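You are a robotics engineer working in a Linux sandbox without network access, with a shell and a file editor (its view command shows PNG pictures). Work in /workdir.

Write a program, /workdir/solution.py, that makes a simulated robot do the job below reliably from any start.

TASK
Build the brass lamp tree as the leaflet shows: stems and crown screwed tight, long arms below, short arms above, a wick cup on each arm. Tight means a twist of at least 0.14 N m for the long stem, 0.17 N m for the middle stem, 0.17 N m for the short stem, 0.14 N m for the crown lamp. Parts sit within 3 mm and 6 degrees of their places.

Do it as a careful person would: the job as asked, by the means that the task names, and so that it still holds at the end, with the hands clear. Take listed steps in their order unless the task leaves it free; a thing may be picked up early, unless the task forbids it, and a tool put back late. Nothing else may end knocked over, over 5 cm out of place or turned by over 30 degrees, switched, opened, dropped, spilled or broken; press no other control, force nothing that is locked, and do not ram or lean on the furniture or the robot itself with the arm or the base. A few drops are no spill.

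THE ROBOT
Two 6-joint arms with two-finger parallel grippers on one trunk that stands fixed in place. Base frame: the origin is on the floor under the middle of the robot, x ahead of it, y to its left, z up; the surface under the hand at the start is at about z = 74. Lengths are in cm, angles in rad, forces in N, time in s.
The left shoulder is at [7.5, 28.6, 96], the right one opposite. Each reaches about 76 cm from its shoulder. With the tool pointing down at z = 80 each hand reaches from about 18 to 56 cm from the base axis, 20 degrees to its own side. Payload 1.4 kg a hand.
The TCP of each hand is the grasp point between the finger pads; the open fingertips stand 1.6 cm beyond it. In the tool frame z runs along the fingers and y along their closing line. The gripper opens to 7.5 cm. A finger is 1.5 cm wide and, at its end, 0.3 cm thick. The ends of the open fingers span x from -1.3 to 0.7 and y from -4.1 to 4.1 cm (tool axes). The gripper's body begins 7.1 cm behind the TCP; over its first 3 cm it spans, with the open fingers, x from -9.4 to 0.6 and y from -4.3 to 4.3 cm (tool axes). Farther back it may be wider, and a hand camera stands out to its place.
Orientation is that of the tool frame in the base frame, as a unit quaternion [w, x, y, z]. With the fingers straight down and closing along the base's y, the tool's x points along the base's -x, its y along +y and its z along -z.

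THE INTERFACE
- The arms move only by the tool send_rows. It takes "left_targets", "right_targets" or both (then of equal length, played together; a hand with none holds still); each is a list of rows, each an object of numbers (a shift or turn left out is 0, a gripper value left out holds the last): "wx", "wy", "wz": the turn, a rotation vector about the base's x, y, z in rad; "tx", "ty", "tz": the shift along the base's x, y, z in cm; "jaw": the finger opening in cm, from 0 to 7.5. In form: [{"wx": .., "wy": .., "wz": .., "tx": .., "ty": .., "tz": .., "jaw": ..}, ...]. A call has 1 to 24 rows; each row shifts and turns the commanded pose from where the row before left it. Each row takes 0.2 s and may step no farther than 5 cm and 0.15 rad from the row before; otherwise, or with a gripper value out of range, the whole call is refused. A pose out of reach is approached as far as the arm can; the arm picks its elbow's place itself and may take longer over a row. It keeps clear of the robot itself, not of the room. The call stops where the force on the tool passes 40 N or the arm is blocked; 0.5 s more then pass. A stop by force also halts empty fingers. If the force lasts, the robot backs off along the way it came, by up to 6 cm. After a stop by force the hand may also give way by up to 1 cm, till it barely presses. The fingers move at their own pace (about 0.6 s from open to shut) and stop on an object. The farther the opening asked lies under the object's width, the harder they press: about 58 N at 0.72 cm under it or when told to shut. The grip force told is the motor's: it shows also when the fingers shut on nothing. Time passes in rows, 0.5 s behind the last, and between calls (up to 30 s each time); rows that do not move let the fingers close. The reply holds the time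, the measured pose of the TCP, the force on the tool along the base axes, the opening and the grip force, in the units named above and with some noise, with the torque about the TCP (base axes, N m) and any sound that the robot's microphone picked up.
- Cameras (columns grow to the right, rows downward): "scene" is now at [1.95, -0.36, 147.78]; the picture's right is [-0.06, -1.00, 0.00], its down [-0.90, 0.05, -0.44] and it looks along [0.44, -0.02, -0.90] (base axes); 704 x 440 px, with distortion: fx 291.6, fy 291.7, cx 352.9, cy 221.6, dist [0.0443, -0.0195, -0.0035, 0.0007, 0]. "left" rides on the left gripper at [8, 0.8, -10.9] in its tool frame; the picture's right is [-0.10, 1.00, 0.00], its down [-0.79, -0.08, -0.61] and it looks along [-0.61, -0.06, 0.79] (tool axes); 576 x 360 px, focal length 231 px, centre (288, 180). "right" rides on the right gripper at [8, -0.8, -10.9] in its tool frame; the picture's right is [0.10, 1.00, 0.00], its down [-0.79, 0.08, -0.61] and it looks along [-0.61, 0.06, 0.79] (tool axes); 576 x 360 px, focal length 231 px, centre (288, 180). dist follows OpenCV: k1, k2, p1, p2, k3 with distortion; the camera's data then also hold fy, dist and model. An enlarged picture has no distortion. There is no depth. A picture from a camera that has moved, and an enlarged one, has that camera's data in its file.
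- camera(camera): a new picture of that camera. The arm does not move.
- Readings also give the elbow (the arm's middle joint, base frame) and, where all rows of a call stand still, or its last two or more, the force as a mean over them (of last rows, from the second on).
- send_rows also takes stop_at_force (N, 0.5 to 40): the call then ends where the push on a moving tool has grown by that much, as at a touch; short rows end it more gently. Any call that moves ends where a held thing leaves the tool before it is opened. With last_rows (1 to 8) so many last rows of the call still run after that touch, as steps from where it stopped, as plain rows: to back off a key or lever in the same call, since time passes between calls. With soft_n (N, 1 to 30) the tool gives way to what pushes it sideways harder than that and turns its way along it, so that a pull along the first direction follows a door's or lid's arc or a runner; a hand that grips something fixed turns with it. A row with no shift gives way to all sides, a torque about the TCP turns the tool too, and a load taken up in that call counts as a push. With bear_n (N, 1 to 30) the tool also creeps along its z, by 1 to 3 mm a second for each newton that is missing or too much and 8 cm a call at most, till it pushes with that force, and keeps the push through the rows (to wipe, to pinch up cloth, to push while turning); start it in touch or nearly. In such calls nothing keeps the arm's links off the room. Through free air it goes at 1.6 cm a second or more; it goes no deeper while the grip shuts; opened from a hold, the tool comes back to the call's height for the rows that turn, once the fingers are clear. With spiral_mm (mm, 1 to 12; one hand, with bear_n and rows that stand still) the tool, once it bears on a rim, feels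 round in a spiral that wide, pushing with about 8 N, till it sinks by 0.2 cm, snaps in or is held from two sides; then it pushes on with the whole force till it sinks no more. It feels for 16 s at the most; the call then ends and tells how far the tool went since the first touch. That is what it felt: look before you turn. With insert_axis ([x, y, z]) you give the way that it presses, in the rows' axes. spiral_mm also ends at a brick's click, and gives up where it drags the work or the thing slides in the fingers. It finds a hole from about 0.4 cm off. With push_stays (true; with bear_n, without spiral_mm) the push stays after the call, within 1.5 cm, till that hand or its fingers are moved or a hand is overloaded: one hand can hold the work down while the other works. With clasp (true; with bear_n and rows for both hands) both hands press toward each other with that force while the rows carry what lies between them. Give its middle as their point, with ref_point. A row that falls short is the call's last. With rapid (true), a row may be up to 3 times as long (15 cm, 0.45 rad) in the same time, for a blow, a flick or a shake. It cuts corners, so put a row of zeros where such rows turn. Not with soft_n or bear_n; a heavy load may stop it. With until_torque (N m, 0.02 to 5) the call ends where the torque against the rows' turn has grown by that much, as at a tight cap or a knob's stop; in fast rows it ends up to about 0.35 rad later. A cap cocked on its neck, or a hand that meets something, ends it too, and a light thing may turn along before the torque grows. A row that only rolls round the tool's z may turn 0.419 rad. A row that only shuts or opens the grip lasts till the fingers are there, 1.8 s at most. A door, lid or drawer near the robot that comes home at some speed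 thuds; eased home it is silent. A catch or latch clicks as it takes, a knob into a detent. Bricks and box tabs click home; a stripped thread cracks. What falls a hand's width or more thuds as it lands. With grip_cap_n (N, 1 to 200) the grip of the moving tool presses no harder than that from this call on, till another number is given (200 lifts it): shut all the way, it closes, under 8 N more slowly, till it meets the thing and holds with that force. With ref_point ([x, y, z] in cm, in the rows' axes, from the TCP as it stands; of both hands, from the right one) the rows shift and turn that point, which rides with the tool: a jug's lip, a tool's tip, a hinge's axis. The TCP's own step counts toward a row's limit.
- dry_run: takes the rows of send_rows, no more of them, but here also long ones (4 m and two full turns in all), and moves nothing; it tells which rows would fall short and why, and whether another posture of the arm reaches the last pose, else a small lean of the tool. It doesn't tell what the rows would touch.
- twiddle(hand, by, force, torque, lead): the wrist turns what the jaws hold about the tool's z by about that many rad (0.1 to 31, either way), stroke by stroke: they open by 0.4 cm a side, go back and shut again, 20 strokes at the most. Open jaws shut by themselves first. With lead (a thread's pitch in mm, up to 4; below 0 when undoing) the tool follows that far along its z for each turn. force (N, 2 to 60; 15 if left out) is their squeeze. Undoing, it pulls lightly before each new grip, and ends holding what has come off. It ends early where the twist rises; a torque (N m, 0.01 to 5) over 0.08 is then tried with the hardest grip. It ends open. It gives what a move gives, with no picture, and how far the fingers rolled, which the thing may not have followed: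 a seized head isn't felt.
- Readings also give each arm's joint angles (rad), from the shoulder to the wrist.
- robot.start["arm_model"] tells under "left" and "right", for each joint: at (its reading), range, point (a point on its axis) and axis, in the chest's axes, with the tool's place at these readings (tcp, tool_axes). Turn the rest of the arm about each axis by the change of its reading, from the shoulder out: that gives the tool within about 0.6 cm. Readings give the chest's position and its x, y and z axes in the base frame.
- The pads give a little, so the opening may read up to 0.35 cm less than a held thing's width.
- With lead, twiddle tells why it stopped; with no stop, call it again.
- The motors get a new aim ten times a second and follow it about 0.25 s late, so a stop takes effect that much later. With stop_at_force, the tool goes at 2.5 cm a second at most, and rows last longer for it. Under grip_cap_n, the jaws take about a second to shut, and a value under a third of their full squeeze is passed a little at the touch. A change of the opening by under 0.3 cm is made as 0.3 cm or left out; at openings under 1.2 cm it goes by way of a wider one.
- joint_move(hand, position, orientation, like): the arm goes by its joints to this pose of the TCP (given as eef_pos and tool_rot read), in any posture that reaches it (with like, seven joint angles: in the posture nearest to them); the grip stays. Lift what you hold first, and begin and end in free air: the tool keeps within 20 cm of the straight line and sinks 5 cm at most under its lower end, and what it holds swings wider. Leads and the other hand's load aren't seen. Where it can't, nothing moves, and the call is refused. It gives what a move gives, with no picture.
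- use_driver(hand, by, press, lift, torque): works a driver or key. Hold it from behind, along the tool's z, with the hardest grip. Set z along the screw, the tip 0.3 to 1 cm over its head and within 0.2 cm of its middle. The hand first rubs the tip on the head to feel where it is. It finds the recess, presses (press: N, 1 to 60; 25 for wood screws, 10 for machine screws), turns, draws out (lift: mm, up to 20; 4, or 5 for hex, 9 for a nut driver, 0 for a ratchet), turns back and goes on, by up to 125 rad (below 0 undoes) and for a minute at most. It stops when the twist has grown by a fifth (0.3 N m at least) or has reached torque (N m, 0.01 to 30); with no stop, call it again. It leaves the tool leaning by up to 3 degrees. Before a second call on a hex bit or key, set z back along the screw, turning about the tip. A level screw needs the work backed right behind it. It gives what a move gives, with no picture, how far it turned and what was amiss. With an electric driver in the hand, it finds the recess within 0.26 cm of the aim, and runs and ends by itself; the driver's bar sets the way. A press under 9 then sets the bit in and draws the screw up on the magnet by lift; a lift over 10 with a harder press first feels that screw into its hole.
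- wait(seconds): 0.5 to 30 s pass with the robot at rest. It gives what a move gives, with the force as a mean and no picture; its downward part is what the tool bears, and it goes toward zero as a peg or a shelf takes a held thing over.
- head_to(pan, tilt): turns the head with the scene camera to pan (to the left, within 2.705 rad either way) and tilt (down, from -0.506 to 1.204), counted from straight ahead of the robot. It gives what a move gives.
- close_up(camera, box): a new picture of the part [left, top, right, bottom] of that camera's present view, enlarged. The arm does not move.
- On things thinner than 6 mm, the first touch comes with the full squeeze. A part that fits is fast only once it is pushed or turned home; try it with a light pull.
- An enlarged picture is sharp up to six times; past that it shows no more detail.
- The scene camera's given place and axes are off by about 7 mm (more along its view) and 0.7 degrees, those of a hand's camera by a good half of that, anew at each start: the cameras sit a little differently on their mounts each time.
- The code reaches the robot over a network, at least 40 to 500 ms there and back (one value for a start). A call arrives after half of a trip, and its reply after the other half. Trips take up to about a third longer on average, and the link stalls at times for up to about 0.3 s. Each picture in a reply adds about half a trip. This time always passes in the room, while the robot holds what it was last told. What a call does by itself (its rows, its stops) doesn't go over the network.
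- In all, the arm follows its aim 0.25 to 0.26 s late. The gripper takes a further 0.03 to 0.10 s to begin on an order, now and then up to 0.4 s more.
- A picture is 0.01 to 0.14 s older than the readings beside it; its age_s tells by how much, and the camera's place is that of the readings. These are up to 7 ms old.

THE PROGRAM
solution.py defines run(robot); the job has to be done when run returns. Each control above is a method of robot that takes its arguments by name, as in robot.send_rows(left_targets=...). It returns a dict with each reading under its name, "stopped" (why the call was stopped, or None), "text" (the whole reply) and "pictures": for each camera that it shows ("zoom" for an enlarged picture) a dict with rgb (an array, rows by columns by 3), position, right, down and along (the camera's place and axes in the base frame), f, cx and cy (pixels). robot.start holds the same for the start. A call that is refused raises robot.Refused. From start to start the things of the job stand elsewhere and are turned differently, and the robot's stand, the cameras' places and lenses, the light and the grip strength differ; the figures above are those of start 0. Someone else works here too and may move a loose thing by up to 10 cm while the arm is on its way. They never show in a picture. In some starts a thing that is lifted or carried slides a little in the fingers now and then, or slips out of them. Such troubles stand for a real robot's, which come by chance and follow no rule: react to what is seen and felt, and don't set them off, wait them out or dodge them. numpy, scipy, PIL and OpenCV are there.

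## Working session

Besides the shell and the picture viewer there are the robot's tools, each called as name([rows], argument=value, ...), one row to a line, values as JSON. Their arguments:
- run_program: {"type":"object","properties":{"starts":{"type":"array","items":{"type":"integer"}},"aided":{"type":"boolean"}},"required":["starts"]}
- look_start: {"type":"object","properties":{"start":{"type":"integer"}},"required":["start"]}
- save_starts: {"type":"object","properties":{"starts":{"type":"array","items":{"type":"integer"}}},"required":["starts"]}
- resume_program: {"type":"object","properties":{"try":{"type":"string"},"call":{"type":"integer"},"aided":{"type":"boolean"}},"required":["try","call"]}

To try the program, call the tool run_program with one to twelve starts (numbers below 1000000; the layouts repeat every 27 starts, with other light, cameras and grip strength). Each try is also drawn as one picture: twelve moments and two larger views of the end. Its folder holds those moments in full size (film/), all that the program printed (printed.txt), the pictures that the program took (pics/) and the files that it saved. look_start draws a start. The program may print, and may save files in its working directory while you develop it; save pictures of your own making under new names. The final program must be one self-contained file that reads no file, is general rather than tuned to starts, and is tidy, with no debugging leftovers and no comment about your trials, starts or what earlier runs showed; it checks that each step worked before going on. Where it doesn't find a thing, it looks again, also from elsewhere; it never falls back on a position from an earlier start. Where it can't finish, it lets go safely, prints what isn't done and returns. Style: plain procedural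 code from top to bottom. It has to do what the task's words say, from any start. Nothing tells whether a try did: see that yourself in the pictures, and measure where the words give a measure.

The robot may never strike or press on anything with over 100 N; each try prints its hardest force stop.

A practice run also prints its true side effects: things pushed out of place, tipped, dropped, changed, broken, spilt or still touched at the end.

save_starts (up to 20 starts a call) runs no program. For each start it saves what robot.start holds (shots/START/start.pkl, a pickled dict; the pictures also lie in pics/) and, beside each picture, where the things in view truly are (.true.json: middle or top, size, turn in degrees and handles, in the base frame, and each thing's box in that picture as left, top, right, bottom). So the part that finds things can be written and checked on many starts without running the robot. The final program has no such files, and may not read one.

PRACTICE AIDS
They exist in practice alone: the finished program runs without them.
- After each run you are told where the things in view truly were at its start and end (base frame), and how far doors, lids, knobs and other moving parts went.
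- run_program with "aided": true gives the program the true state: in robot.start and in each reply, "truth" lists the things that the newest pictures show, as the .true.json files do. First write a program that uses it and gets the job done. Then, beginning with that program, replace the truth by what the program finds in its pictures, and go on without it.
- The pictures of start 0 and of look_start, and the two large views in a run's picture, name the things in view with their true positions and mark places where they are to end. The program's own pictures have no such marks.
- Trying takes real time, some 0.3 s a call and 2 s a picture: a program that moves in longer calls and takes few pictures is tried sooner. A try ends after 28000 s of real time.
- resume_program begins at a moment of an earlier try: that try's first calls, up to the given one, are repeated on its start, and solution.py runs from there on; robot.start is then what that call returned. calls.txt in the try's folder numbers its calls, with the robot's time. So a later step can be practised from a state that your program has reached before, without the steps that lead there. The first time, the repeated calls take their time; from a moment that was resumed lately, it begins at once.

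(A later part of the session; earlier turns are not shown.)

run_program(starts=[78,79,80,83,88,93,94,95,99,102,104,2015])

```text
start 78: the program ran to its end; ended at 2450 s after 1602 calls; force stops 0; side effects: none; picture: runs/037_start78/film.png
truly, at the start (base frame, cm): lamp foot middle [45.5, 1.0, 76.4], turned 95.0 degrees; four-slot hub middle [36.8, 18.1, 74.9], turned -156.0 degrees; long lamp arm middle [54.2, -8.9, 77.1], turned 178.0 degrees; wick cup middle [28.5, 6.3, 75.4], turned 147.0 degrees; long lamp arm middle [42.4, -41.7, 75.4], turned 159.0 degrees; wick cup middle [29.3, -22.1, 75.4], turned 47.0 degrees; long lamp arm middle [33.4, -6.5, 75.4], turned -105.0 degrees; wick cup middle [64.3, -30.8, 75.4], turned -4.0 degrees; long lamp arm middle [31.1, -41.7, 75.4], turned -58.0 degrees; wick cup middle [53.9, -40.1, 75.4], turned 149.0 degrees; three-slot hub middle [41.2, 29.7, 74.9], turned 34.0 degrees; short lamp arm middle [53.7, -14.1, 75.3], turned -131.0 degrees; wick cup middle [36.0, -32.4, 75.4], turned 68.0 degrees; short lamp arm middle [54.0, -24.6, 75.3], turned -96.0 degrees; wick cup middle [37.4, -21.0, 75.4], turned -71.0 degrees; short lamp arm middle [54.2, -46.5, 75.2], turned 178.0 degrees
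truly, at the end (base frame, cm): lamp foot middle [31.2, -8.3, 76.4], turned -130.0 degrees; four-slot hub middle [31.2, -8.3, 85.1], turned -134.0 degrees; long lamp arm middle [25.6, -8.4, 85.9], turned -179.0 degrees; wick cup middle [22.0, -8.4, 88.0], turned -118.0 degrees; long lamp arm middle [36.7, -8.3, 85.9], turned 1.0 degrees; wick cup middle [40.4, -8.3, 88.0], turned 32.0 degrees; long lamp arm middle [31.2, -13.9, 85.9], turned -89.0 degrees; wick cup middle [35.5, -3.6, 95.3], turned 54.0 degrees; long lamp arm middle [31.1, -2.8, 85.9], turned 91.0 degrees; wick cup middle [33.0, -14.4, 95.3], turned 178.0 degrees; three-slot hub middle [31.2, -8.3, 92.3], turned -43.0 degrees; short lamp arm middle [32.4, -12.3, 93.2], turned -73.0 degrees; wick cup middle [25.0, -6.9, 95.3], turned -173.0 degrees; short lamp arm middle [27.1, -7.4, 93.2], turned 167.0 degrees; wick cup middle [31.1, 0.9, 88.0], turned 62.0 degrees; short lamp arm middle [34.0, -5.2, 93.2], turned 47.0 degrees
Trouble: the long stem did not stay as it was set down
Trouble: the short stem is not where it was
Trouble: the left arm was stopped: out of reach
The lamp tree is built.

start 79: the program ran to its end; ended at 2542 s after 1739 calls; force stops 0; side effects: none; picture: runs/037_start79/film.png
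truly, at the start (base frame, cm): lamp foot middle [46.7, 7.4, 76.4], turned -92.0 degrees; four-slot hub middle [42.9, 22.0, 74.9], turned -112.0 degrees; long lamp arm middle [62.8, 5.0, 75.4], turned 123.0 degrees; wick cup middle [64.1, -8.6, 75.4], turned -20.0 degrees; long lamp arm middle [63.5, -31.0, 75.4], turned -146.0 degrees; wick cup middle [63.2, -23.6, 75.4], turned 169.0 degrees; long lamp arm middle [47.5, -35.5, 75.9], turned 56.0 degrees; wick cup middle [39.5, -31.7, 75.4], turned 85.0 degrees; long lamp arm middle [56.5, 10.0, 75.4], turned 81.0 degrees; wick cup middle [41.4, -18.3, 75.4], turned -151.0 degrees; three-slot hub middle [33.0, 44.6, 74.9], turned -45.0 degrees; short lamp arm middle [47.3, -26.5, 75.7], turned 36.0 degrees; wick cup middle [39.5, -5.3, 75.4], turned 174.0 degrees; short lamp arm middle [37.4, -39.4, 75.2], turned 146.0 degrees; wick cup middle [26.1, -22.7, 75.4], turned -147.0 degrees; short lamp arm middle [53.3, -24.7, 75.3], turned -86.0 degrees
truly, at the end (base frame, cm): lamp foot middle [33.2, -52.3, 76.4], turned -175.0 degrees; four-slot hub middle [33.2, -52.3, 85.1], turned 55.0 degrees; long lamp arm middle [34.1, -57.8, 85.9], turned -80.0 degrees; wick cup middle [29.5, -57.6, 95.3], turned -158.0 degrees; long lamp arm middle [32.2, -46.8, 85.9], turned 100.0 degrees; wick cup middle [39.5, -52.7, 95.3], turned 176.0 degrees; long lamp arm middle [38.7, -51.3, 85.9], turned 10.0 degrees; wick cup middle [24.1, -53.8, 88.0], turned 33.0 degrees; long lamp arm middle [27.7, -53.2, 85.9], turned -170.0 degrees; wick cup middle [31.6, -43.2, 88.0], turned -175.0 degrees; three-slot hub middle [33.2, -52.3, 92.3], turned -94.0 degrees; short lamp arm middle [30.8, -55.7, 93.2], turned -124.0 degrees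; wick cup middle [30.4, -46.6, 95.3], turned 90.0 degrees; short lamp arm middle [31.4, -48.6, 93.2], turned 116.0 degrees; wick cup middle [42.2, -50.7, 88.0], turned -151.0 degrees; short lamp arm middle [37.3, -52.6, 93.2], turned -4.0 degrees
Trouble: the long arm does not go in
Trouble: the long arm does not go in
TimeUp()

start 80: the program ran to its end; ended at 2289 s after 1493 calls; force stops 0; side effects: none; picture: runs/037_start80/film.png
truly, at the start (base frame, cm): lamp foot middle [48.2, 12.1, 76.4], turned -91.0 degrees; four-slot hub middle [47.8, 24.0, 74.9], turned -41.0 degrees; long lamp arm middle [64.1, -17.0, 75.4], turned -178.0 degrees; wick cup middle [38.6, -1.0, 75.4], turned -172.0 degrees; long lamp arm middle [62.0, 14.9, 75.4], turned -168.0 degrees; wick cup middle [36.1, -31.0, 75.4], turned 89.0 degrees; long lamp arm middle [59.7, -25.3, 75.4], turned -102.0 degrees; wick cup middle [40.5, -16.1, 75.4], turned 179.0 degrees; long lamp arm middle [61.5, 0.6, 75.4], turned -79.0 degrees; wick cup middle [63.0, -34.7, 75.4], turned 64.0 degrees; three-slot hub middle [33.0, 33.9, 74.9], turned -123.0 degrees; short lamp arm middle [40.5, -8.1, 75.2], turned -112.0 degrees; wick cup middle [28.9, -18.5, 75.4], turned -22.0 degrees; short lamp arm middle [49.0, -4.0, 75.1], turned 42.0 degrees; wick cup middle [30.9, 5.3, 75.4], turned -119.0 degrees; short lamp arm middle [43.0, -35.9, 75.2], turned 102.0 degrees
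truly, at the end (base frame, cm): lamp foot middle [31.8, -45.0, 76.4], turned 110.0 degrees; four-slot hub middle [31.8, -45.0, 85.1], turned 151.0 degrees; long lamp arm middle [30.3, -39.7, 85.9], turned 106.0 degrees; wick cup middle [28.8, -39.4, 95.3], turned 125.0 degrees; long lamp arm middle [37.2, -43.5, 85.9], turned 16.0 degrees; wick cup middle [22.9, -47.5, 88.0], turned -5.0 degrees; long lamp arm middle [33.3, -50.4, 85.9], turned -74.0 degrees; wick cup middle [40.7, -42.5, 88.0], turned -120.0 degrees; long lamp arm middle [26.5, -46.5, 85.9], turned -164.0 degrees; wick cup middle [29.3, -36.2, 88.0], turned -101.0 degrees; three-slot hub middle [31.9, -45.0, 92.3], turned -91.0 degrees; short lamp arm middle [29.9, -41.3, 93.2], turned 119.0 degrees; wick cup middle [34.3, -53.9, 88.0], turned 46.0 degrees; short lamp arm middle [29.7, -48.5, 93.2], turned -121.0 degrees; wick cup middle [28.5, -50.4, 95.3], turned 84.0 degrees; short lamp arm middle [36.0, -45.1, 93.2], turned -1.0 degrees
Trouble: the short arm is not where it was
Trouble: the short arm did not stay as it was set down
The lamp tree is built.

start 83: the program ran to its end; ended at 2303 s after 1392 calls; force stops 0; side effects: none; picture: runs/037_start83/film.png
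truly, at the start (base frame, cm): lamp foot middle [42.1, 27.8, 76.4], turned -146.0 degrees; four-slot hub middle [54.7, 9.8, 74.9], turned 90.0 degrees; long lamp arm middle [67.1, -31.5, 75.4], turned 39.0 degrees; wick cup middle [67.1, -1.7, 75.4], turned -30.0 degrees; long lamp arm middle [48.1, -44.1, 75.4], turned -144.0 degrees; wick cup middle [67.0, -22.2, 75.4], turned 129.0 degrees; long lamp arm middle [41.3, -10.1, 75.4], turned 135.0 degrees; wick cup middle [50.3, 1.5, 75.4], turned 140.0 degrees; long lamp arm middle [69.0, -9.0, 75.4], turned -139.0 degrees; wick cup middle [40.0, -34.3, 75.4], turned 2.0 degrees; three-slot hub middle [67.7, 13.6, 74.9], turned -97.0 degrees; short lamp arm middle [41.0, -24.2, 75.2], turned 6.0 degrees; wick cup middle [41.1, 1.0, 75.4], turned 42.0 degrees; short lamp arm middle [62.1, -48.9, 75.2], turned 51.0 degrees; wick cup middle [38.6, 7.9, 75.4], turned -171.0 degrees; short lamp arm middle [47.4, -35.9, 75.2], turned -169.0 degrees
truly, at the end (base frame, cm): lamp foot middle [34.3, -46.8, 76.4], turned 48.0 degrees; four-slot hub middle [34.3, -46.8, 85.1], turned -27.0 degrees; long lamp arm middle [39.6, -45.0, 85.9], turned 18.0 degrees; wick cup middle [39.5, -50.4, 95.3], turned -19.0 degrees; long lamp arm middle [29.0, -48.5, 85.9], turned -162.0 degrees; wick cup middle [31.5, -38.0, 88.0], turned 125.0 degrees; long lamp arm middle [36.1, -52.0, 85.9], turned -72.0 degrees; wick cup middle [34.9, -40.4, 95.3], turned 86.0 degrees; long lamp arm middle [32.6, -41.5, 85.9], turned 108.0 degrees; wick cup middle [37.2, -55.5, 88.0], turned -118.0 degrees; three-slot hub middle [34.3, -46.8, 92.3], turned -5.0 degrees; wick cup middle [25.6, -49.7, 88.0], turned 109.0 degrees; short lamp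 arm middle [30.5, -48.5, 93.2], turned -155.0 degrees; wick cup middle [28.6, -49.4, 95.3], turned -114.0 degrees; short lamp arm middle [34.7, -42.6, 93.2], turned 85.0 degrees; wick cup middle [43.0, -43.8, 88.0], turned -134.0 degrees
Trouble: the foot is not where it was
The lamp tree is built.

start 88: the program ran to its end; ended at 2368 s after 1604 calls; force stops 0; side effects: none; picture: runs/037_start88/film.png
truly, at the start (base frame, cm): lamp foot middle [57.5, -5.0, 76.4], turned -90.0 degrees; four-slot hub middle [42.8, 11.2, 74.9], turned 171.0 degrees; long lamp arm middle [46.2, -6.9, 75.4], turned -88.0 degrees; wick cup middle [44.6, -30.6, 75.4], turned -112.0 degrees; long lamp arm middle [71.5, -45.5, 75.4], turned 145.0 degrees; wick cup middle [37.6, -8.7, 75.4], turned -29.0 degrees; long lamp arm middle [70.2, -9.9, 75.4], turned 142.0 degrees; wick cup middle [49.3, -23.3, 75.4], turned -102.0 degrees; long lamp arm middle [58.1, -35.5, 75.9], turned -61.0 degrees; wick cup middle [52.0, -55.8, 75.4], turned 134.0 degrees; three-slot hub middle [55.5, 23.1, 74.9], turned 23.0 degrees; short lamp arm middle [69.6, -31.1, 75.2], turned 83.0 degrees; wick cup middle [35.2, -24.5, 75.4], turned 66.0 degrees; short lamp arm middle [35.2, -39.8, 75.2], turned 99.0 degrees; wick cup middle [37.1, -2.1, 75.4], turned -89.0 degrees; short lamp arm middle [56.2, -46.6, 74.5], turned -14.0 degrees
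truly, at the end (base frame, cm): lamp foot middle [38.8, -24.6, 76.4], turned -32.0 degrees; four-slot hub middle [38.8, -24.6, 85.1], turned -79.0 degrees; long lamp arm middle [41.9, -20.0, 85.9], turned 56.0 degrees; wick cup middle [43.9, -17.0, 88.0], turned 2.0 degrees; long lamp arm middle [35.7, -29.2, 85.9], turned -124.0 degrees; wick cup middle [31.1, -19.5, 88.0], turned -33.0 degrees; long lamp arm middle [34.2, -21.5, 85.9], turned 146.0 degrees; wick cup middle [40.2, -18.5, 95.3], turned 141.0 degrees; long lamp arm middle [43.4, -27.7, 85.9], turned -34.0 degrees; wick cup middle [32.7, -26.5, 95.3], turned 177.0 degrees; three-slot hub middle [38.8, -24.7, 92.3], turned 107.0 degrees; short lamp arm middle [39.7, -20.6, 93.2], turned 77.0 degrees; wick cup middle [43.4, -29.0, 95.3], turned -92.0 degrees; short lamp arm middle [41.8, -27.5, 93.2], turned -43.0 degrees; wick cup middle [46.4, -29.7, 88.0], turned 160.0 degrees; short lamp arm middle [34.8, -25.9, 93.2], turned -163.0 degrees
Trouble: the cup is not where it was
Trouble: the long arm did not stay as it was set down
The lamp tree is built.

start 93: the program ran to its end; ended at 2663 s after 1572 calls; force stops 0; side effects: none; picture: runs/037_start93/film.png
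truly, at the start (base frame, cm): lamp foot middle [58.7, 17.1, 76.4], turned -107.0 degrees; four-slot hub middle [50.4, 4.7, 74.9], turned -165.0 degrees; long lamp arm middle [73.5, -29.9, 75.4], turned -34.0 degrees; wick cup middle [43.1, 13.8, 75.4], turned -34.0 degrees; long lamp arm middle [67.2, -34.1, 75.4], turned -99.0 degrees; wick cup middle [38.2, -18.2, 75.4], turned -139.0 degrees; long lamp arm middle [72.2, 0.6, 75.4], turned -138.0 degrees; wick cup middle [44.9, -6.0, 75.4], turned 35.0 degrees; long lamp arm middle [56.6, -24.5, 74.7], turned -106.0 degrees; wick cup middle [36.8, -11.6, 75.4], turned 172.0 degrees; three-slot hub middle [41.3, 34.9, 74.9], turned -121.0 degrees; short lamp arm middle [55.9, -35.0, 75.2], turned 22.0 degrees; wick cup middle [48.3, -13.2, 75.4], turned 87.0 degrees; short lamp arm middle [53.1, -6.2, 75.2], turned 158.0 degrees; wick cup middle [47.3, -25.6, 75.4], turned 6.0 degrees; short lamp arm middle [41.0, -31.3, 75.2], turned -102.0 degrees
truly, at the end (base frame, cm): lamp foot middle [38.5, 20.9, 76.4], turned -112.0 degrees; four-slot hub middle [38.5, 21.0, 85.1], turned -18.0 degrees; long lamp arm middle [41.0, 16.0, 85.9], turned -63.0 degrees; wick cup middle [30.3, 16.8, 88.0], turned -164.0 degrees; long lamp arm middle [36.0, 25.9, 85.9], turned 117.0 degrees; wick cup middle [39.5, 14.7, 95.3], turned -179.0 degrees; long lamp arm middle [33.5, 18.5, 85.9], turned -153.0 degrees; wick cup middle [34.3, 29.1, 88.0], turned 26.0 degrees; long lamp arm middle [43.4, 23.5, 85.9], turned 27.0 degrees; wick cup middle [42.6, 12.8, 88.0], turned -176.0 degrees; three-slot hub middle [38.5, 20.9, 92.3], turned -171.0 degrees; short lamp arm middle [39.2, 16.8, 93.2], turned -81.0 degrees; wick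 cup middle [46.7, 25.1, 88.0], turned -159.0 degrees; short lamp arm middle [34.7, 22.4, 93.2], turned 159.0 degrees; wick cup middle [43.5, 24.9, 95.3], turned -2.0 degrees; short lamp arm middle [41.8, 23.5, 93.2], turned 39.0 degrees
Trouble: the fingers missed the middle stem
Trouble: the middle stem had to be swept into reach
The lamp tree is built.

start 94: the program ran to its end; ended at 2748 s after 1670 calls; force stops 0; side effects: wj lamp cup1 is still touched; picture: runs/037_start94/film.png
truly, at the start (base frame, cm): lamp foot middle [48.7, 3.7, 76.4], turned 157.0 degrees; four-slot hub middle [33.9, 4.7, 74.9], turned 24.0 degrees; long lamp arm middle [67.5, 7.2, 75.4], turned 108.0 degrees; wick cup middle [42.9, -8.1, 75.4], turned -4.0 degrees; long lamp arm middle [65.1, -22.3, 75.4], turned 48.0 degrees; wick cup middle [79.0, -34.3, 75.4], turned -178.0 degrees; long lamp arm middle [61.2, -46.3, 75.4], turned -91.0 degrees; wick cup middle [35.8, -4.1, 75.4], turned -91.0 degrees; long lamp arm middle [33.0, -12.1, 75.4], turned -99.0 degrees; wick cup middle [41.1, -38.6, 75.4], turned -115.0 degrees; three-slot hub middle [65.6, 17.9, 74.9], turned -93.0 degrees; short lamp arm middle [52.0, -45.8, 75.2], turned -108.0 degrees; wick cup middle [68.6, -11.6, 75.4], turned -149.0 degrees; short lamp arm middle [55.2, -27.5, 75.4], turned -33.0 degrees; wick cup middle [45.2, -28.9, 75.4], turned 111.0 degrees; short lamp arm middle [38.9, -26.8, 75.2], turned -93.0 degrees
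truly, at the end (base frame, cm): lamp foot middle [36.3, -40.9, 76.4], turned 48.0 degrees; four-slot hub middle [36.3, -40.9, 85.1], turned 158.0 degrees; long lamp arm middle [31.2, -43.1, 85.9], turned -157.0 degrees; wick cup middle [30.4, -38.6, 95.3], turned -123.0 degrees; long lamp arm middle [38.5, -46.0, 85.9], turned -67.0 degrees; wick cup middle [37.3, -47.2, 95.3], turned -48.0 degrees; long lamp arm middle [41.4, -38.7, 85.9], turned 23.0 degrees; wick cup middle [44.7, -37.2, 88.0], turned 88.0 degrees; long lamp arm middle [34.1, -35.8, 85.9], turned 113.0 degrees; wick cup middle [39.9, -49.3, 88.0], turned -10.0 degrees; three-slot hub middle [36.3, -40.9, 92.3], turned -51.0 degrees; short lamp arm middle [39.5, -38.2, 93.2], turned 39.0 degrees; wick cup middle [41.2, -36.9, 95.3], turned 107.0 degrees; short lamp arm middle [32.4, -39.4, 93.2], turned 159.0 degrees; wick cup middle [32.6, -32.5, 88.0], turned 152.0 degrees; short lamp arm middle [37.0, -45.0, 93.1], turned -81.0 degrees
Trouble: the long arm is not where it was
Trouble: the right arm was stopped: stopped in row 7 (right hand): the held thing left the tool; the commanded pose is now the measured one
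Trouble: the cup had to be swept into reach
Trouble: the right arm was stopped: stopped in row 3 (right hand): the arm was blocked (forearm on something outside); the commanded pose is now the measured one
Trouble: the right arm does not follow
TimeUp()

start 95: the program ran to its end; ended at 2070 s after 1444 calls; force stops 1, the hardest at 40 N; side effects: none; picture: runs/037_start95/film.png
truly, at the start (base frame, cm): lamp foot middle [50.6, 3.4, 76.4], turned 80.0 degrees; four-slot hub middle [37.9, 21.8, 74.9], turned -106.0 degrees; long lamp arm middle [54.5, -10.5, 76.2], turned 152.0 degrees; wick cup middle [38.4, 14.1, 75.4], turned 37.0 degrees; long lamp arm middle [63.7, 1.6, 75.4], turned -128.0 degrees; wick cup middle [38.5, -11.9, 75.4], turned -110.0 degrees; long lamp arm middle [63.6, -6.4, 75.4], turned -29.0 degrees; wick cup middle [41.2, -33.8, 75.4], turned -157.0 degrees; long lamp arm middle [36.6, -22.3, 75.4], turned 85.0 degrees; wick cup middle [77.6, -30.4, 75.4], turned -145.0 degrees; three-slot hub middle [47.2, 30.5, 74.9], turned 4.0 degrees; short lamp arm middle [65.0, -20.8, 75.2], turned -51.0 degrees; wick cup middle [51.5, 17.2, 75.4], turned -128.0 degrees; short lamp arm middle [48.5, -38.5, 75.2], turned -56.0 degrees; wick cup middle [48.3, -30.9, 75.4], turned 102.0 degrees; short lamp arm middle [57.0, -32.8, 76.0], turned -132.0 degrees
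truly, at the end (base frame, cm): lamp foot middle [34.5, -47.2, 76.4], turned -156.0 degrees; four-slot hub middle [34.5, -47.2, 85.1], turned 143.0 degrees; long lamp arm middle [33.7, -41.7, 85.9], turned 98.0 degrees; wick cup middle [28.6, -49.7, 95.3], turned -34.0 degrees; long lamp arm middle [40.0, -46.4, 85.9], turned 8.0 degrees; wick cup middle [25.4, -48.5, 88.0], turned -48.0 degrees; long lamp arm middle [29.0, -48.0, 85.9], turned -172.0 degrees; wick cup middle [35.8, -56.3, 88.0], turned 124.0 degrees; long lamp arm middle [35.3, -52.7, 85.9], turned -82.0 degrees; wick cup middle [35.2, -40.9, 95.3], turned 176.0 degrees; three-slot hub middle [34.5, -47.2, 92.3], turned 114.0 degrees; short lamp arm middle [30.6, -48.9, 93.2], turned -156.0 degrees; wick cup middle [39.7, -50.9, 95.3], turned -8.0 degrees; short lamp arm middle [34.9, -43.1, 93.2], turned 84.0 degrees; wick cup middle [43.6, -45.8, 88.0], turned 122.0 degrees; short lamp arm middle [37.8, -49.6, 93.2], turned -36.0 degrees
Trouble: the left arm was stopped: stopped in row 19 (left hand): the force on the tool passed its limit at 40 N (the readings are from after the stop); the commanded pose is now the measured one
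Trouble: the left arm does not follow
The lamp tree is built.

start 99: the program ran to its end; ended at 2886 s after 1762 calls; force stops 0; side effects: none; picture: runs/037_start99/film.png
truly, at the start (base frame, cm): lamp foot middle [59.7, 9.1, 76.4], turned 46.0 degrees; four-slot hub middle [61.6, 48.2, 74.9], turned -3.0 degrees; long lamp arm middle [60.4, -40.7, 75.4], turned -105.0 degrees; wick cup middle [47.2, -5.7, 75.4], turned -121.0 degrees; long lamp arm middle [60.2, -8.1, 75.9], turned -104.0 degrees; wick cup middle [40.0, -17.7, 75.4], turned -93.0 degrees; long lamp arm middle [57.0, -21.9, 75.4], turned -87.0 degrees; wick cup middle [46.6, -18.6, 75.4], turned -106.0 degrees; long lamp arm middle [47.2, -38.3, 75.4], turned 174.0 degrees; wick cup middle [51.1, -31.7, 75.4], turned 48.0 degrees; three-slot hub middle [38.4, 12.4, 74.9], turned -157.0 degrees; short lamp arm middle [72.9, -3.9, 75.2], turned 120.0 degrees; wick cup middle [37.8, 3.1, 75.4], turned -165.0 degrees; short lamp arm middle [43.0, -30.5, 75.2], turned 63.0 degrees; wick cup middle [44.0, 2.5, 75.4], turned 180.0 degrees; short lamp arm middle [71.8, -34.5, 75.2], turned -42.0 degrees
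truly, at the end (base frame, cm): lamp foot middle [37.2, -30.4, 76.4], turned -51.0 degrees; four-slot hub middle [37.2, -30.4, 85.1], turned -178.0 degrees; long lamp arm middle [41.0, -26.4, 85.9], turned 47.0 degrees; wick cup middle [40.3, -24.9, 95.3], turned -128.0 degrees; long lamp arm middle [33.1, -26.6, 85.9], turned 137.0 degrees; wick cup middle [30.4, -24.1, 88.0], turned -91.0 degrees; long lamp arm middle [41.2, -34.3, 85.9], turned -43.0 degrees; wick cup middle [30.8, -37.1, 88.0], turned 118.0 degrees; long lamp arm middle [33.3, -34.5, 85.9], turned -133.0 degrees; wick cup middle [43.8, -36.8, 88.0], turned -68.0 degrees; three-slot hub middle [37.1, -30.4, 92.3], turned -150.0 degrees; short lamp arm middle [33.0, -30.4, 93.2], turned 180.0 degrees; wick cup middle [40.2, -35.9, 95.3], turned -104.0 degrees; short lamp arm middle [39.2, -26.8, 93.2], turned 60.0 degrees; wick cup middle [30.8, -30.3, 95.3], turned 15.0 degrees; short lamp arm middle [39.2, -34.0, 93.2], turned -60.0 degrees
Trouble: the foot slipped
Trouble: the foot slipped
Trouble: the foot slipped
Trouble: the foot did not stay as it was set down
Trouble: the foot slipped
Trouble: the foot slipped
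Trouble: the short arm had to be swept into reach
Trouble: the short arm had to be swept into reach
TimeUp()

start 102: the program ran to its end; ended at 2127 s after 1422 calls; force stops 0; side effects: none; picture: runs/037_start102/film.png
truly, at the start (base frame, cm): lamp foot middle [46.5, 1.0, 76.4], turned 84.0 degrees; four-slot hub middle [65.9, -0.6, 74.9], turned 2.0 degrees; long lamp arm middle [58.6, -14.7, 75.4], turned -167.0 degrees; wick cup middle [45.9, -18.4, 75.4], turned -26.0 degrees; long lamp arm middle [67.9, -46.5, 75.4], turned -142.0 degrees; wick cup middle [41.9, -52.4, 75.4], turned 5.0 degrees; long lamp arm middle [33.1, -8.7, 75.4], turned 101.0 degrees; wick cup middle [44.4, -31.2, 75.4], turned -175.0 degrees; long lamp arm middle [67.8, -8.1, 75.4], turned 167.0 degrees; wick cup middle [58.4, -56.4, 75.4], turned 80.0 degrees; three-slot hub middle [53.9, 31.3, 74.9], turned -95.0 degrees; short lamp arm middle [58.2, -7.3, 75.2], turned 134.0 degrees; wick cup middle [41.3, -40.8, 75.4], turned 156.0 degrees; short lamp arm middle [66.2, -28.3, 75.2], turned -93.0 degrees; wick cup middle [37.0, -23.8, 75.4], turned 82.0 degrees; short lamp arm middle [48.4, -38.1, 75.2], turned 41.0 degrees
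truly, at the end (base frame, cm): lamp foot middle [33.9, -8.9, 76.4], turned 57.0 degrees; four-slot hub middle [34.0, -8.9, 85.1], turned 41.0 degrees; long lamp arm middle [28.4, -8.6, 85.9], turned 176.0 degrees; wick cup middle [34.5, 0.2, 88.0], turned 105.0 degrees; long lamp arm middle [39.5, -9.3, 85.9], turned -4.0 degrees; wick cup middle [38.4, -4.5, 95.3], turned 8.0 degrees; long lamp arm middle [34.3, -3.4, 85.9], turned 86.0 degrees; wick cup middle [24.8, -8.3, 88.0], turned 89.0 degrees; long lamp arm middle [33.6, -14.5, 85.9], turned -94.0 degrees; wick cup middle [27.8, -7.2, 95.3], turned 144.0 degrees; three-slot hub middle [33.9, -9.0, 92.3], turned -46.0 degrees; short lamp arm middle [34.9, -13.0, 93.2], turned -76.0 degrees; wick cup middle [33.3, -18.1, 88.0], turned 158.0 degrees; short lamp arm middle [29.9, -7.8, 93.2], turned 164.0 degrees; wick cup middle [43.1, -9.6, 88.0], turned -8.0 degrees; short lamp arm middle [36.9, -6.1, 93.2], turned 44.0 degrees
Trouble: the cup is not where it was
The lamp tree is built.

start 104: the program ran to its end; ended at 2496 s after 1693 calls; force stops 0; side effects: none; picture: runs/037_start104/film.png
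truly, at the start (base frame, cm): lamp foot middle [53.4, -9.6, 76.4], turned -96.0 degrees; four-slot hub middle [53.3, 5.8, 74.9], turned -79.0 degrees; long lamp arm middle [38.3, -0.9, 75.4], turned -136.0 degrees; wick cup middle [70.5, -24.6, 75.4], turned 172.0 degrees; long lamp arm middle [48.3, -44.2, 75.4], turned -26.0 degrees; wick cup middle [34.4, -17.4, 75.4], turned -44.0 degrees; long lamp arm middle [31.4, -38.1, 75.4], turned -137.0 degrees; long lamp arm middle [38.5, -48.2, 75.4], turned -52.0 degrees; wick cup middle [43.2, -21.0, 75.4], turned 145.0 degrees; three-slot hub middle [68.6, 9.0, 74.9], turned 164.0 degrees; short lamp arm middle [48.9, -36.2, 74.5], turned -8.0 degrees; wick cup middle [46.2, 7.8, 75.4], turned -172.0 degrees; short lamp arm middle [55.3, -54.4, 75.2], turned 58.0 degrees; wick cup middle [30.1, -6.0, 75.4], turned -37.0 degrees; short lamp arm middle [67.4, -34.3, 75.2], turned 131.0 degrees; wick cup middle [40.8, -32.1, 75.4], turned 159.0 degrees
truly, at the end (base frame, cm): lamp foot middle [36.7, -17.8, 76.4], turned -155.0 degrees; four-slot hub middle [36.7, -17.8, 85.1], turned -66.0 degrees; long lamp arm middle [34.6, -23.0, 85.9], turned -111.0 degrees; wick cup middle [36.3, -24.2, 95.3], turned -158.0 degrees; long lamp arm middle [41.8, -19.8, 85.9], turned -21.0 degrees; wick cup middle [42.3, -14.9, 95.3], turned -174.0 degrees; long lamp arm middle [31.5, -15.8, 85.9], turned 159.0 degrees; wick cup middle [31.4, -14.3, 95.3], turned -108.0 degrees; long lamp arm middle [38.7, -12.6, 85.9], turned 69.0 degrees; wick cup middle [28.1, -14.5, 88.0], turned 109.0 degrees; three-slot hub middle [36.7, -17.8, 92.3], turned -63.0 degrees; short lamp arm middle [36.4, -22.0, 93.2], turned -93.0 degrees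; wick cup middle [33.3, -26.3, 88.0], turned 157.0 degrees; short lamp arm middle [40.4, -15.9, 93.2], turned 27.0 degrees; wick cup middle [40.0, -9.3, 88.0], turned 71.0 degrees; short lamp arm middle [33.2, -15.5, 93.2], turned 147.0 degrees
Trouble: the three-slot hub is not where it was
Trouble: the fingers missed the short arm
Trouble: the cup had to be swept into reach
The lamp tree is built.

start 2015: the program ran to its end; ended at 2519 s after 1586 calls; force stops 0; side effects: none; picture: runs/037_start2015/film.png
truly, at the start (base frame, cm): lamp foot middle [60.5, 9.5, 76.4], turned 94.0 degrees; four-slot hub middle [36.6, 19.0, 74.9], turned 162.0 degrees; long lamp arm middle [36.9, 3.7, 75.4], turned 115.0 degrees; wick cup middle [44.0, 11.0, 75.4], turned 151.0 degrees; long lamp arm middle [52.1, -5.9, 75.4], turned 44.0 degrees; wick cup middle [41.8, -16.8, 75.4], turned -159.0 degrees; long lamp arm middle [41.0, -38.8, 75.4], turned -79.0 degrees; wick cup middle [32.8, -6.8, 75.4], turned 94.0 degrees; long lamp arm middle [67.1, -4.4, 75.4], turned 109.0 degrees; wick cup middle [68.7, -21.0, 75.4], turned 15.0 degrees; three-slot hub middle [49.5, 28.2, 74.9], turned 75.0 degrees; short lamp arm middle [58.5, -41.7, 75.2], turned 67.0 degrees; wick cup middle [38.3, -24.1, 75.4], turned -113.0 degrees; short lamp arm middle [50.0, -40.6, 75.2], turned 12.0 degrees; wick cup middle [33.0, -34.8, 75.4], turned -123.0 degrees; short lamp arm middle [41.3, -6.5, 75.2], turned 172.0 degrees
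truly, at the end (base frame, cm): lamp foot middle [34.1, 45.1, 76.4], turned -148.0 degrees; four-slot hub middle [34.1, 45.1, 85.1], turned -147.0 degrees; long lamp arm middle [33.0, 39.7, 85.9], turned -102.0 degrees; wick cup middle [35.9, 54.2, 88.0], turned 59.0 degrees; long lamp arm middle [39.5, 44.0, 85.9], turned -12.0 degrees; wick cup middle [32.2, 36.1, 88.0], turned -15.0 degrees; long lamp arm middle [35.2, 50.6, 85.9], turned 78.0 degrees; wick cup middle [25.1, 46.9, 88.0], turned -8.0 degrees; long lamp arm middle [28.7, 46.2, 85.9], turned 168.0 degrees; wick cup middle [31.5, 39.3, 95.3], turned -1.0 degrees; three-slot hub middle [34.1, 45.1, 92.3], turned -84.0 degrees; short lamp arm middle [31.7, 48.5, 93.2], turned 126.0 degrees; wick cup middle [43.1, 43.2, 88.0], turned 31.0 degrees; short lamp arm middle [38.2, 45.5, 93.2], turned 6.0 degrees; wick cup middle [40.4, 45.8, 95.3], turned 49.0 degrees; short lamp arm middle [32.4, 41.3, 93.2], turned -114.0 degrees
Trouble: the left arm was stopped: stopped in row 7 (left hand): the held thing left the tool; the commanded pose is now the measured one
Trouble: the fingers missed the cup
Trouble: the left arm was stopped: stopped in row 7 (left hand): the held thing left the tool; the commanded pose is now the measured one
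The lamp tree is built.
```

```bash
cd /workdir && cat exp/e9.py && wc -l src/* && python tools/st.py 037 | tail -40
```

```text
LIMIT=4300; MOST_TROUBLES=14; trial=_run
   102 src/10_base.py
   157 src/20_solids.py
   116 src/30_shapes.py
   111 src/35_arms.py
   255 src/40_fit.py
   258 src/50_find.py
   192 src/60_motion.py
   276 src/65_look.py
   360 src/70_plan.py
   109 src/75_setup.py
   251 src/80_skills.py
   203 src/85_recover.py
   119 src/90_main.py
  2509 total
('arm', 'disc', 'down 0.9') 10 []
('arm', 'disc', 'insert') 2 []
('arm', 'edge flat', '') 1 [('037_80', 843, 'hort arm is not where it was')]
('arm', 'edge flat', 'down 0.0') 5 []
('arm', 'face flat', '') 1 [('037_10', 954, 'fingers missed the short arm')]
('arm', 'face flat', 'down 0.9') 3 []
('arm', 'face', '') 1 [('037_94', 587, 'long arm is not where it was')]
('arm', 'face', 'down 0.9') 25 [('037_88', 686, ' not stay as it was set down'), ('037_95', 618, 'ngs are from after the stop)')]
('arm', 'face', 'insert') 84 [('037_20', 884, 'the held thing left the tool'), ('037_79', 632, 'the long arm does not go in'), ('037_79', 891, 'the long arm does not go in'), ('037_99', 1148, 'm had to be swept into reach')]
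('arm', 'pin flat', 'down 0.0') 2 []
('arm', 'pin flat', 'down 0.9') 7 [('037_80', 920, ' not stay as it was set down')]
('arm', 'pin flat', 'insert') 1 []
('arm', 'pin', 'down 0.9') 1 []
('crown', '', '') 17 []
('cup', False, '') 48 [('037_10', 1154, 'the cup is not where it was'), ('037_10', 1522, 'p had to be swept into reach'), ('037_20', 1259, 'the fingers missed the cup'), ('037_20', 1467, 'the held thing left the tool'), ('037_78', 1372, 'rm was stopped: out of reach'), ('037_88', 54, 'the cup is not where it was'), ('037_94', 1249, 'the held thing left the tool'), ('037_94', 1501, 'orearm on something outside)'), ('037_94', 1561, 'he right arm does not follow')]
('cup', True, '') 58 [('037_94', 1314, 'p had to be swept into reach')]
('foot', '', '') 19 [('037_83', 107, 'the foot is not where it was'), ('037_99', 141, 'the foot slipped'), ('037_99', 190, 'the foot slipped'), ('037_99', 237, 'the foot slipped'), ('037_99', 285, 'the foot slipped'), ('037_99', 331, 'the foot slipped')]
('hub', '', '') 35 [('037_10', 412, 'slot hub is not where it was'), ('037_93', 271, 'm had to be swept into reach')]
('stem', '', '') 62 [('037_78', 102, ' not stay as it was set down'), ('037_78', 460, 'ort stem is not where it was'), ('037_93', 79, 'ngers missed the middle stem')]
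```

```bash
cd /workdir && cat tools/lg.sh && cat tools/tr.sh && tail -60 runs/037_start94/log.txt | cut -c1-200
```

```text
# bash tools/lg.sh RUN [from to] : short log
awk -v a=${2:-0} -v b=${3:-99999} '{n=substr($1,2)+0} (n>=a&&n<=b)||$1!~/^\[/' /workdir/runs/$1*/log.txt | grep -v "${HIDE:-  refit\|  home\|  watch\|CREEP\|stroke 0 8\|SAVED}" | sed 's/tcp \[[^]]*\] //; s/ M \[[^]]*\]//; s/  */ /g; s/np.float64//g; s/array//g' | cut -c1-${W:-200}
# bash tools/tr.sh RUN [before] : log before each trouble, repeated refits folded
export HIDE='CREEP\|SAVED\|refit cam\|refit foot\|  home\|FOOT\|HUB\|arms\|closer\|SURVEY\|refit left\|refit right\|stroke 0 8' W=${W:-110}
bash /workdir/tools/lg.sh $1 ${3:-0} ${4:-99999} | awk '/refit/{if($1==p){next}; p=$1} {print}' | grep -B${2:-6} TROUBLE | sed 's/^\[\([0-9]*\) [0-9]*s\]/\1/'
[1659 2733s]   refit right 0.76 [ 1.1 -0.3 -0.9] [ 2. -1.  1.]
[1660 2733s]   refit cam scene 0.75 [-2.  -3.1 -1. ] [ 2. -2.  4.]
[1661 2733s]   refit cam left 0.73 [-0.4  1.8 -0.4] [1. 2. 8.]
[1661 2733s]   thing cup 3 0.80 first 0.81 n 1 [ 0.5 -0.2 -0.9] [ 2. -5.  1.]
[1661 2733s]   watch 3 0.76 [0.86 0.82 0.76] [230. 125. 125.]
[1663 2738s]   home 2 [ -0.   -0.5 -12.8] -> [-0.5 -0.6  0.8] [ 1. -1.  3.]
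[1665 2741s]   home 2 [-0.5 -0.4 -2.7] -> [-0.  -0.4 -0.2] [ 0. -5.  3.]
[1666 2741s]   refit right 0.84 [-0.2 -0.5  0.3] [-1. -0. -1.]
[1667 2741s]   refit cam scene 0.76 [ 0.4 -0.5 -0.4] [ 2. -1. -3.]
[1668 2741s]   refit cam left 0.74 [ 1.3  1.6 -0.7] [0. 4. 4.]
[1668 2741s]   thing cup 3 0.86 first 0.86 n 1 [ 0.  -0.1  0. ] [3. 2. 2.]
[1668 2741s]   watch 3 0.75 [0.87 0.87 0.85] [227. 115.  92.]
[1668 2741s]   over [-0.4  0.1  6.1] [-7. -6. -4.] tcp [ 36.16 -47.85  98.95] jaw 3.80 F [-2.7, 3.6, -0.9] M [0.01, -0.11, 0.02]
[1669 2746s]   down [-0.6 -0.  -8.5] [31. 22. -4.] tcp [ 36.22 -47.92  97.48] jaw 3.80 F [-2.5, 4.4, -1.2] M [0.01, 0.0, 0.03]
Traceback (most recent call last):
  File "solution.py", line 2576, in run
    try: trial(Spy(robot))
         ~~~~~^^^^^^^^^^^^
  File "solution.py", line 2501, in run
    job(world)
    ~~~^^^^^^^
  File "solution.py", line 2489, in build_tree
    add_part(world)
    ~~~~~~~~^^^^^^^
  File "solution.py", line 2470, in add_part
    mount(world, fetch(world, things[:1], [part]))
    ~~~~~^^^^^^^^^^^^^^^^^^^^^^^^^^^^^^^^^^^^^^^^^
  File "solution.py", line 2146, in mount
    insert(world, hand, part)
    ~~~~~~^^^^^^^^^^^^^^^^^^^
  File "solution.py", line 2123, in insert
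    glide(hand, tool_at(0, 0, -depth - push), 0.15, free=False, carrying=False)
    ~~~~~^^^^^^^^^^^^^^^^^^^^^^^^^^^^^^^^^^^^^^^^^^^^^^^^^^^^^^^^^^^^^^^^^^^^^^
  File "solution.py", line 1169, in glide
    follow(hand, [joints_for(hand["base"], nudged(hand["T"], step * (k + 1) / count)) for k in range(count)], pace, **options)
    ~~~~~~^^^^^^^^^^^^^^^^^^^^^^^^^^^^^^^^^^^^^^^^^^^^^^^^^^^^^^^^^^^^^^^^^^^^^^^^^^^^^^^^^^^^^^^^^^^^^^^^^^^^^^^^^^^^^^^^^^^^
  File "solution.py", line 2582, in follow
    q0=hand['q'];r=_follow(hand,path,pace,free,**k)
                   ~~~~~~~^^^^^^^^^^^^^^^^^^^^^^^^^
  File "solution.py", line 1154, in follow
    stopped = send(hand, [*before, *aims, *after] + aims[-1:] * (1 + (abs(here - last).max() > 0.05)), rapid=pace > 1, **options)
  File "solution.py", line 1109, in send
    take_readings(hand, hand["robot"].send_rows(**{hand["side"] + "_targets": rows}, **options))
                        ~~~~~~~~~~~~~~~~~~~~~~~^^^^^^^^^^^^^^^^^^^^^^^^^^^^^^^^^^^^^^^^^^^^^^^^
  File "solution.py", line 2535, in call
    out=getattr(s.r,n)(**k);STATE['n']+=1;STATE['clock']=out.get('clock',STATE['clock'])
  File "solution.py", line 2513, in ring
    def ring(*a): raise TimeUp()
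                  ^^^^^^^^^^^^^^
<run_path>.TimeUp
[1669 2746s] cpu 194 mem 291
```

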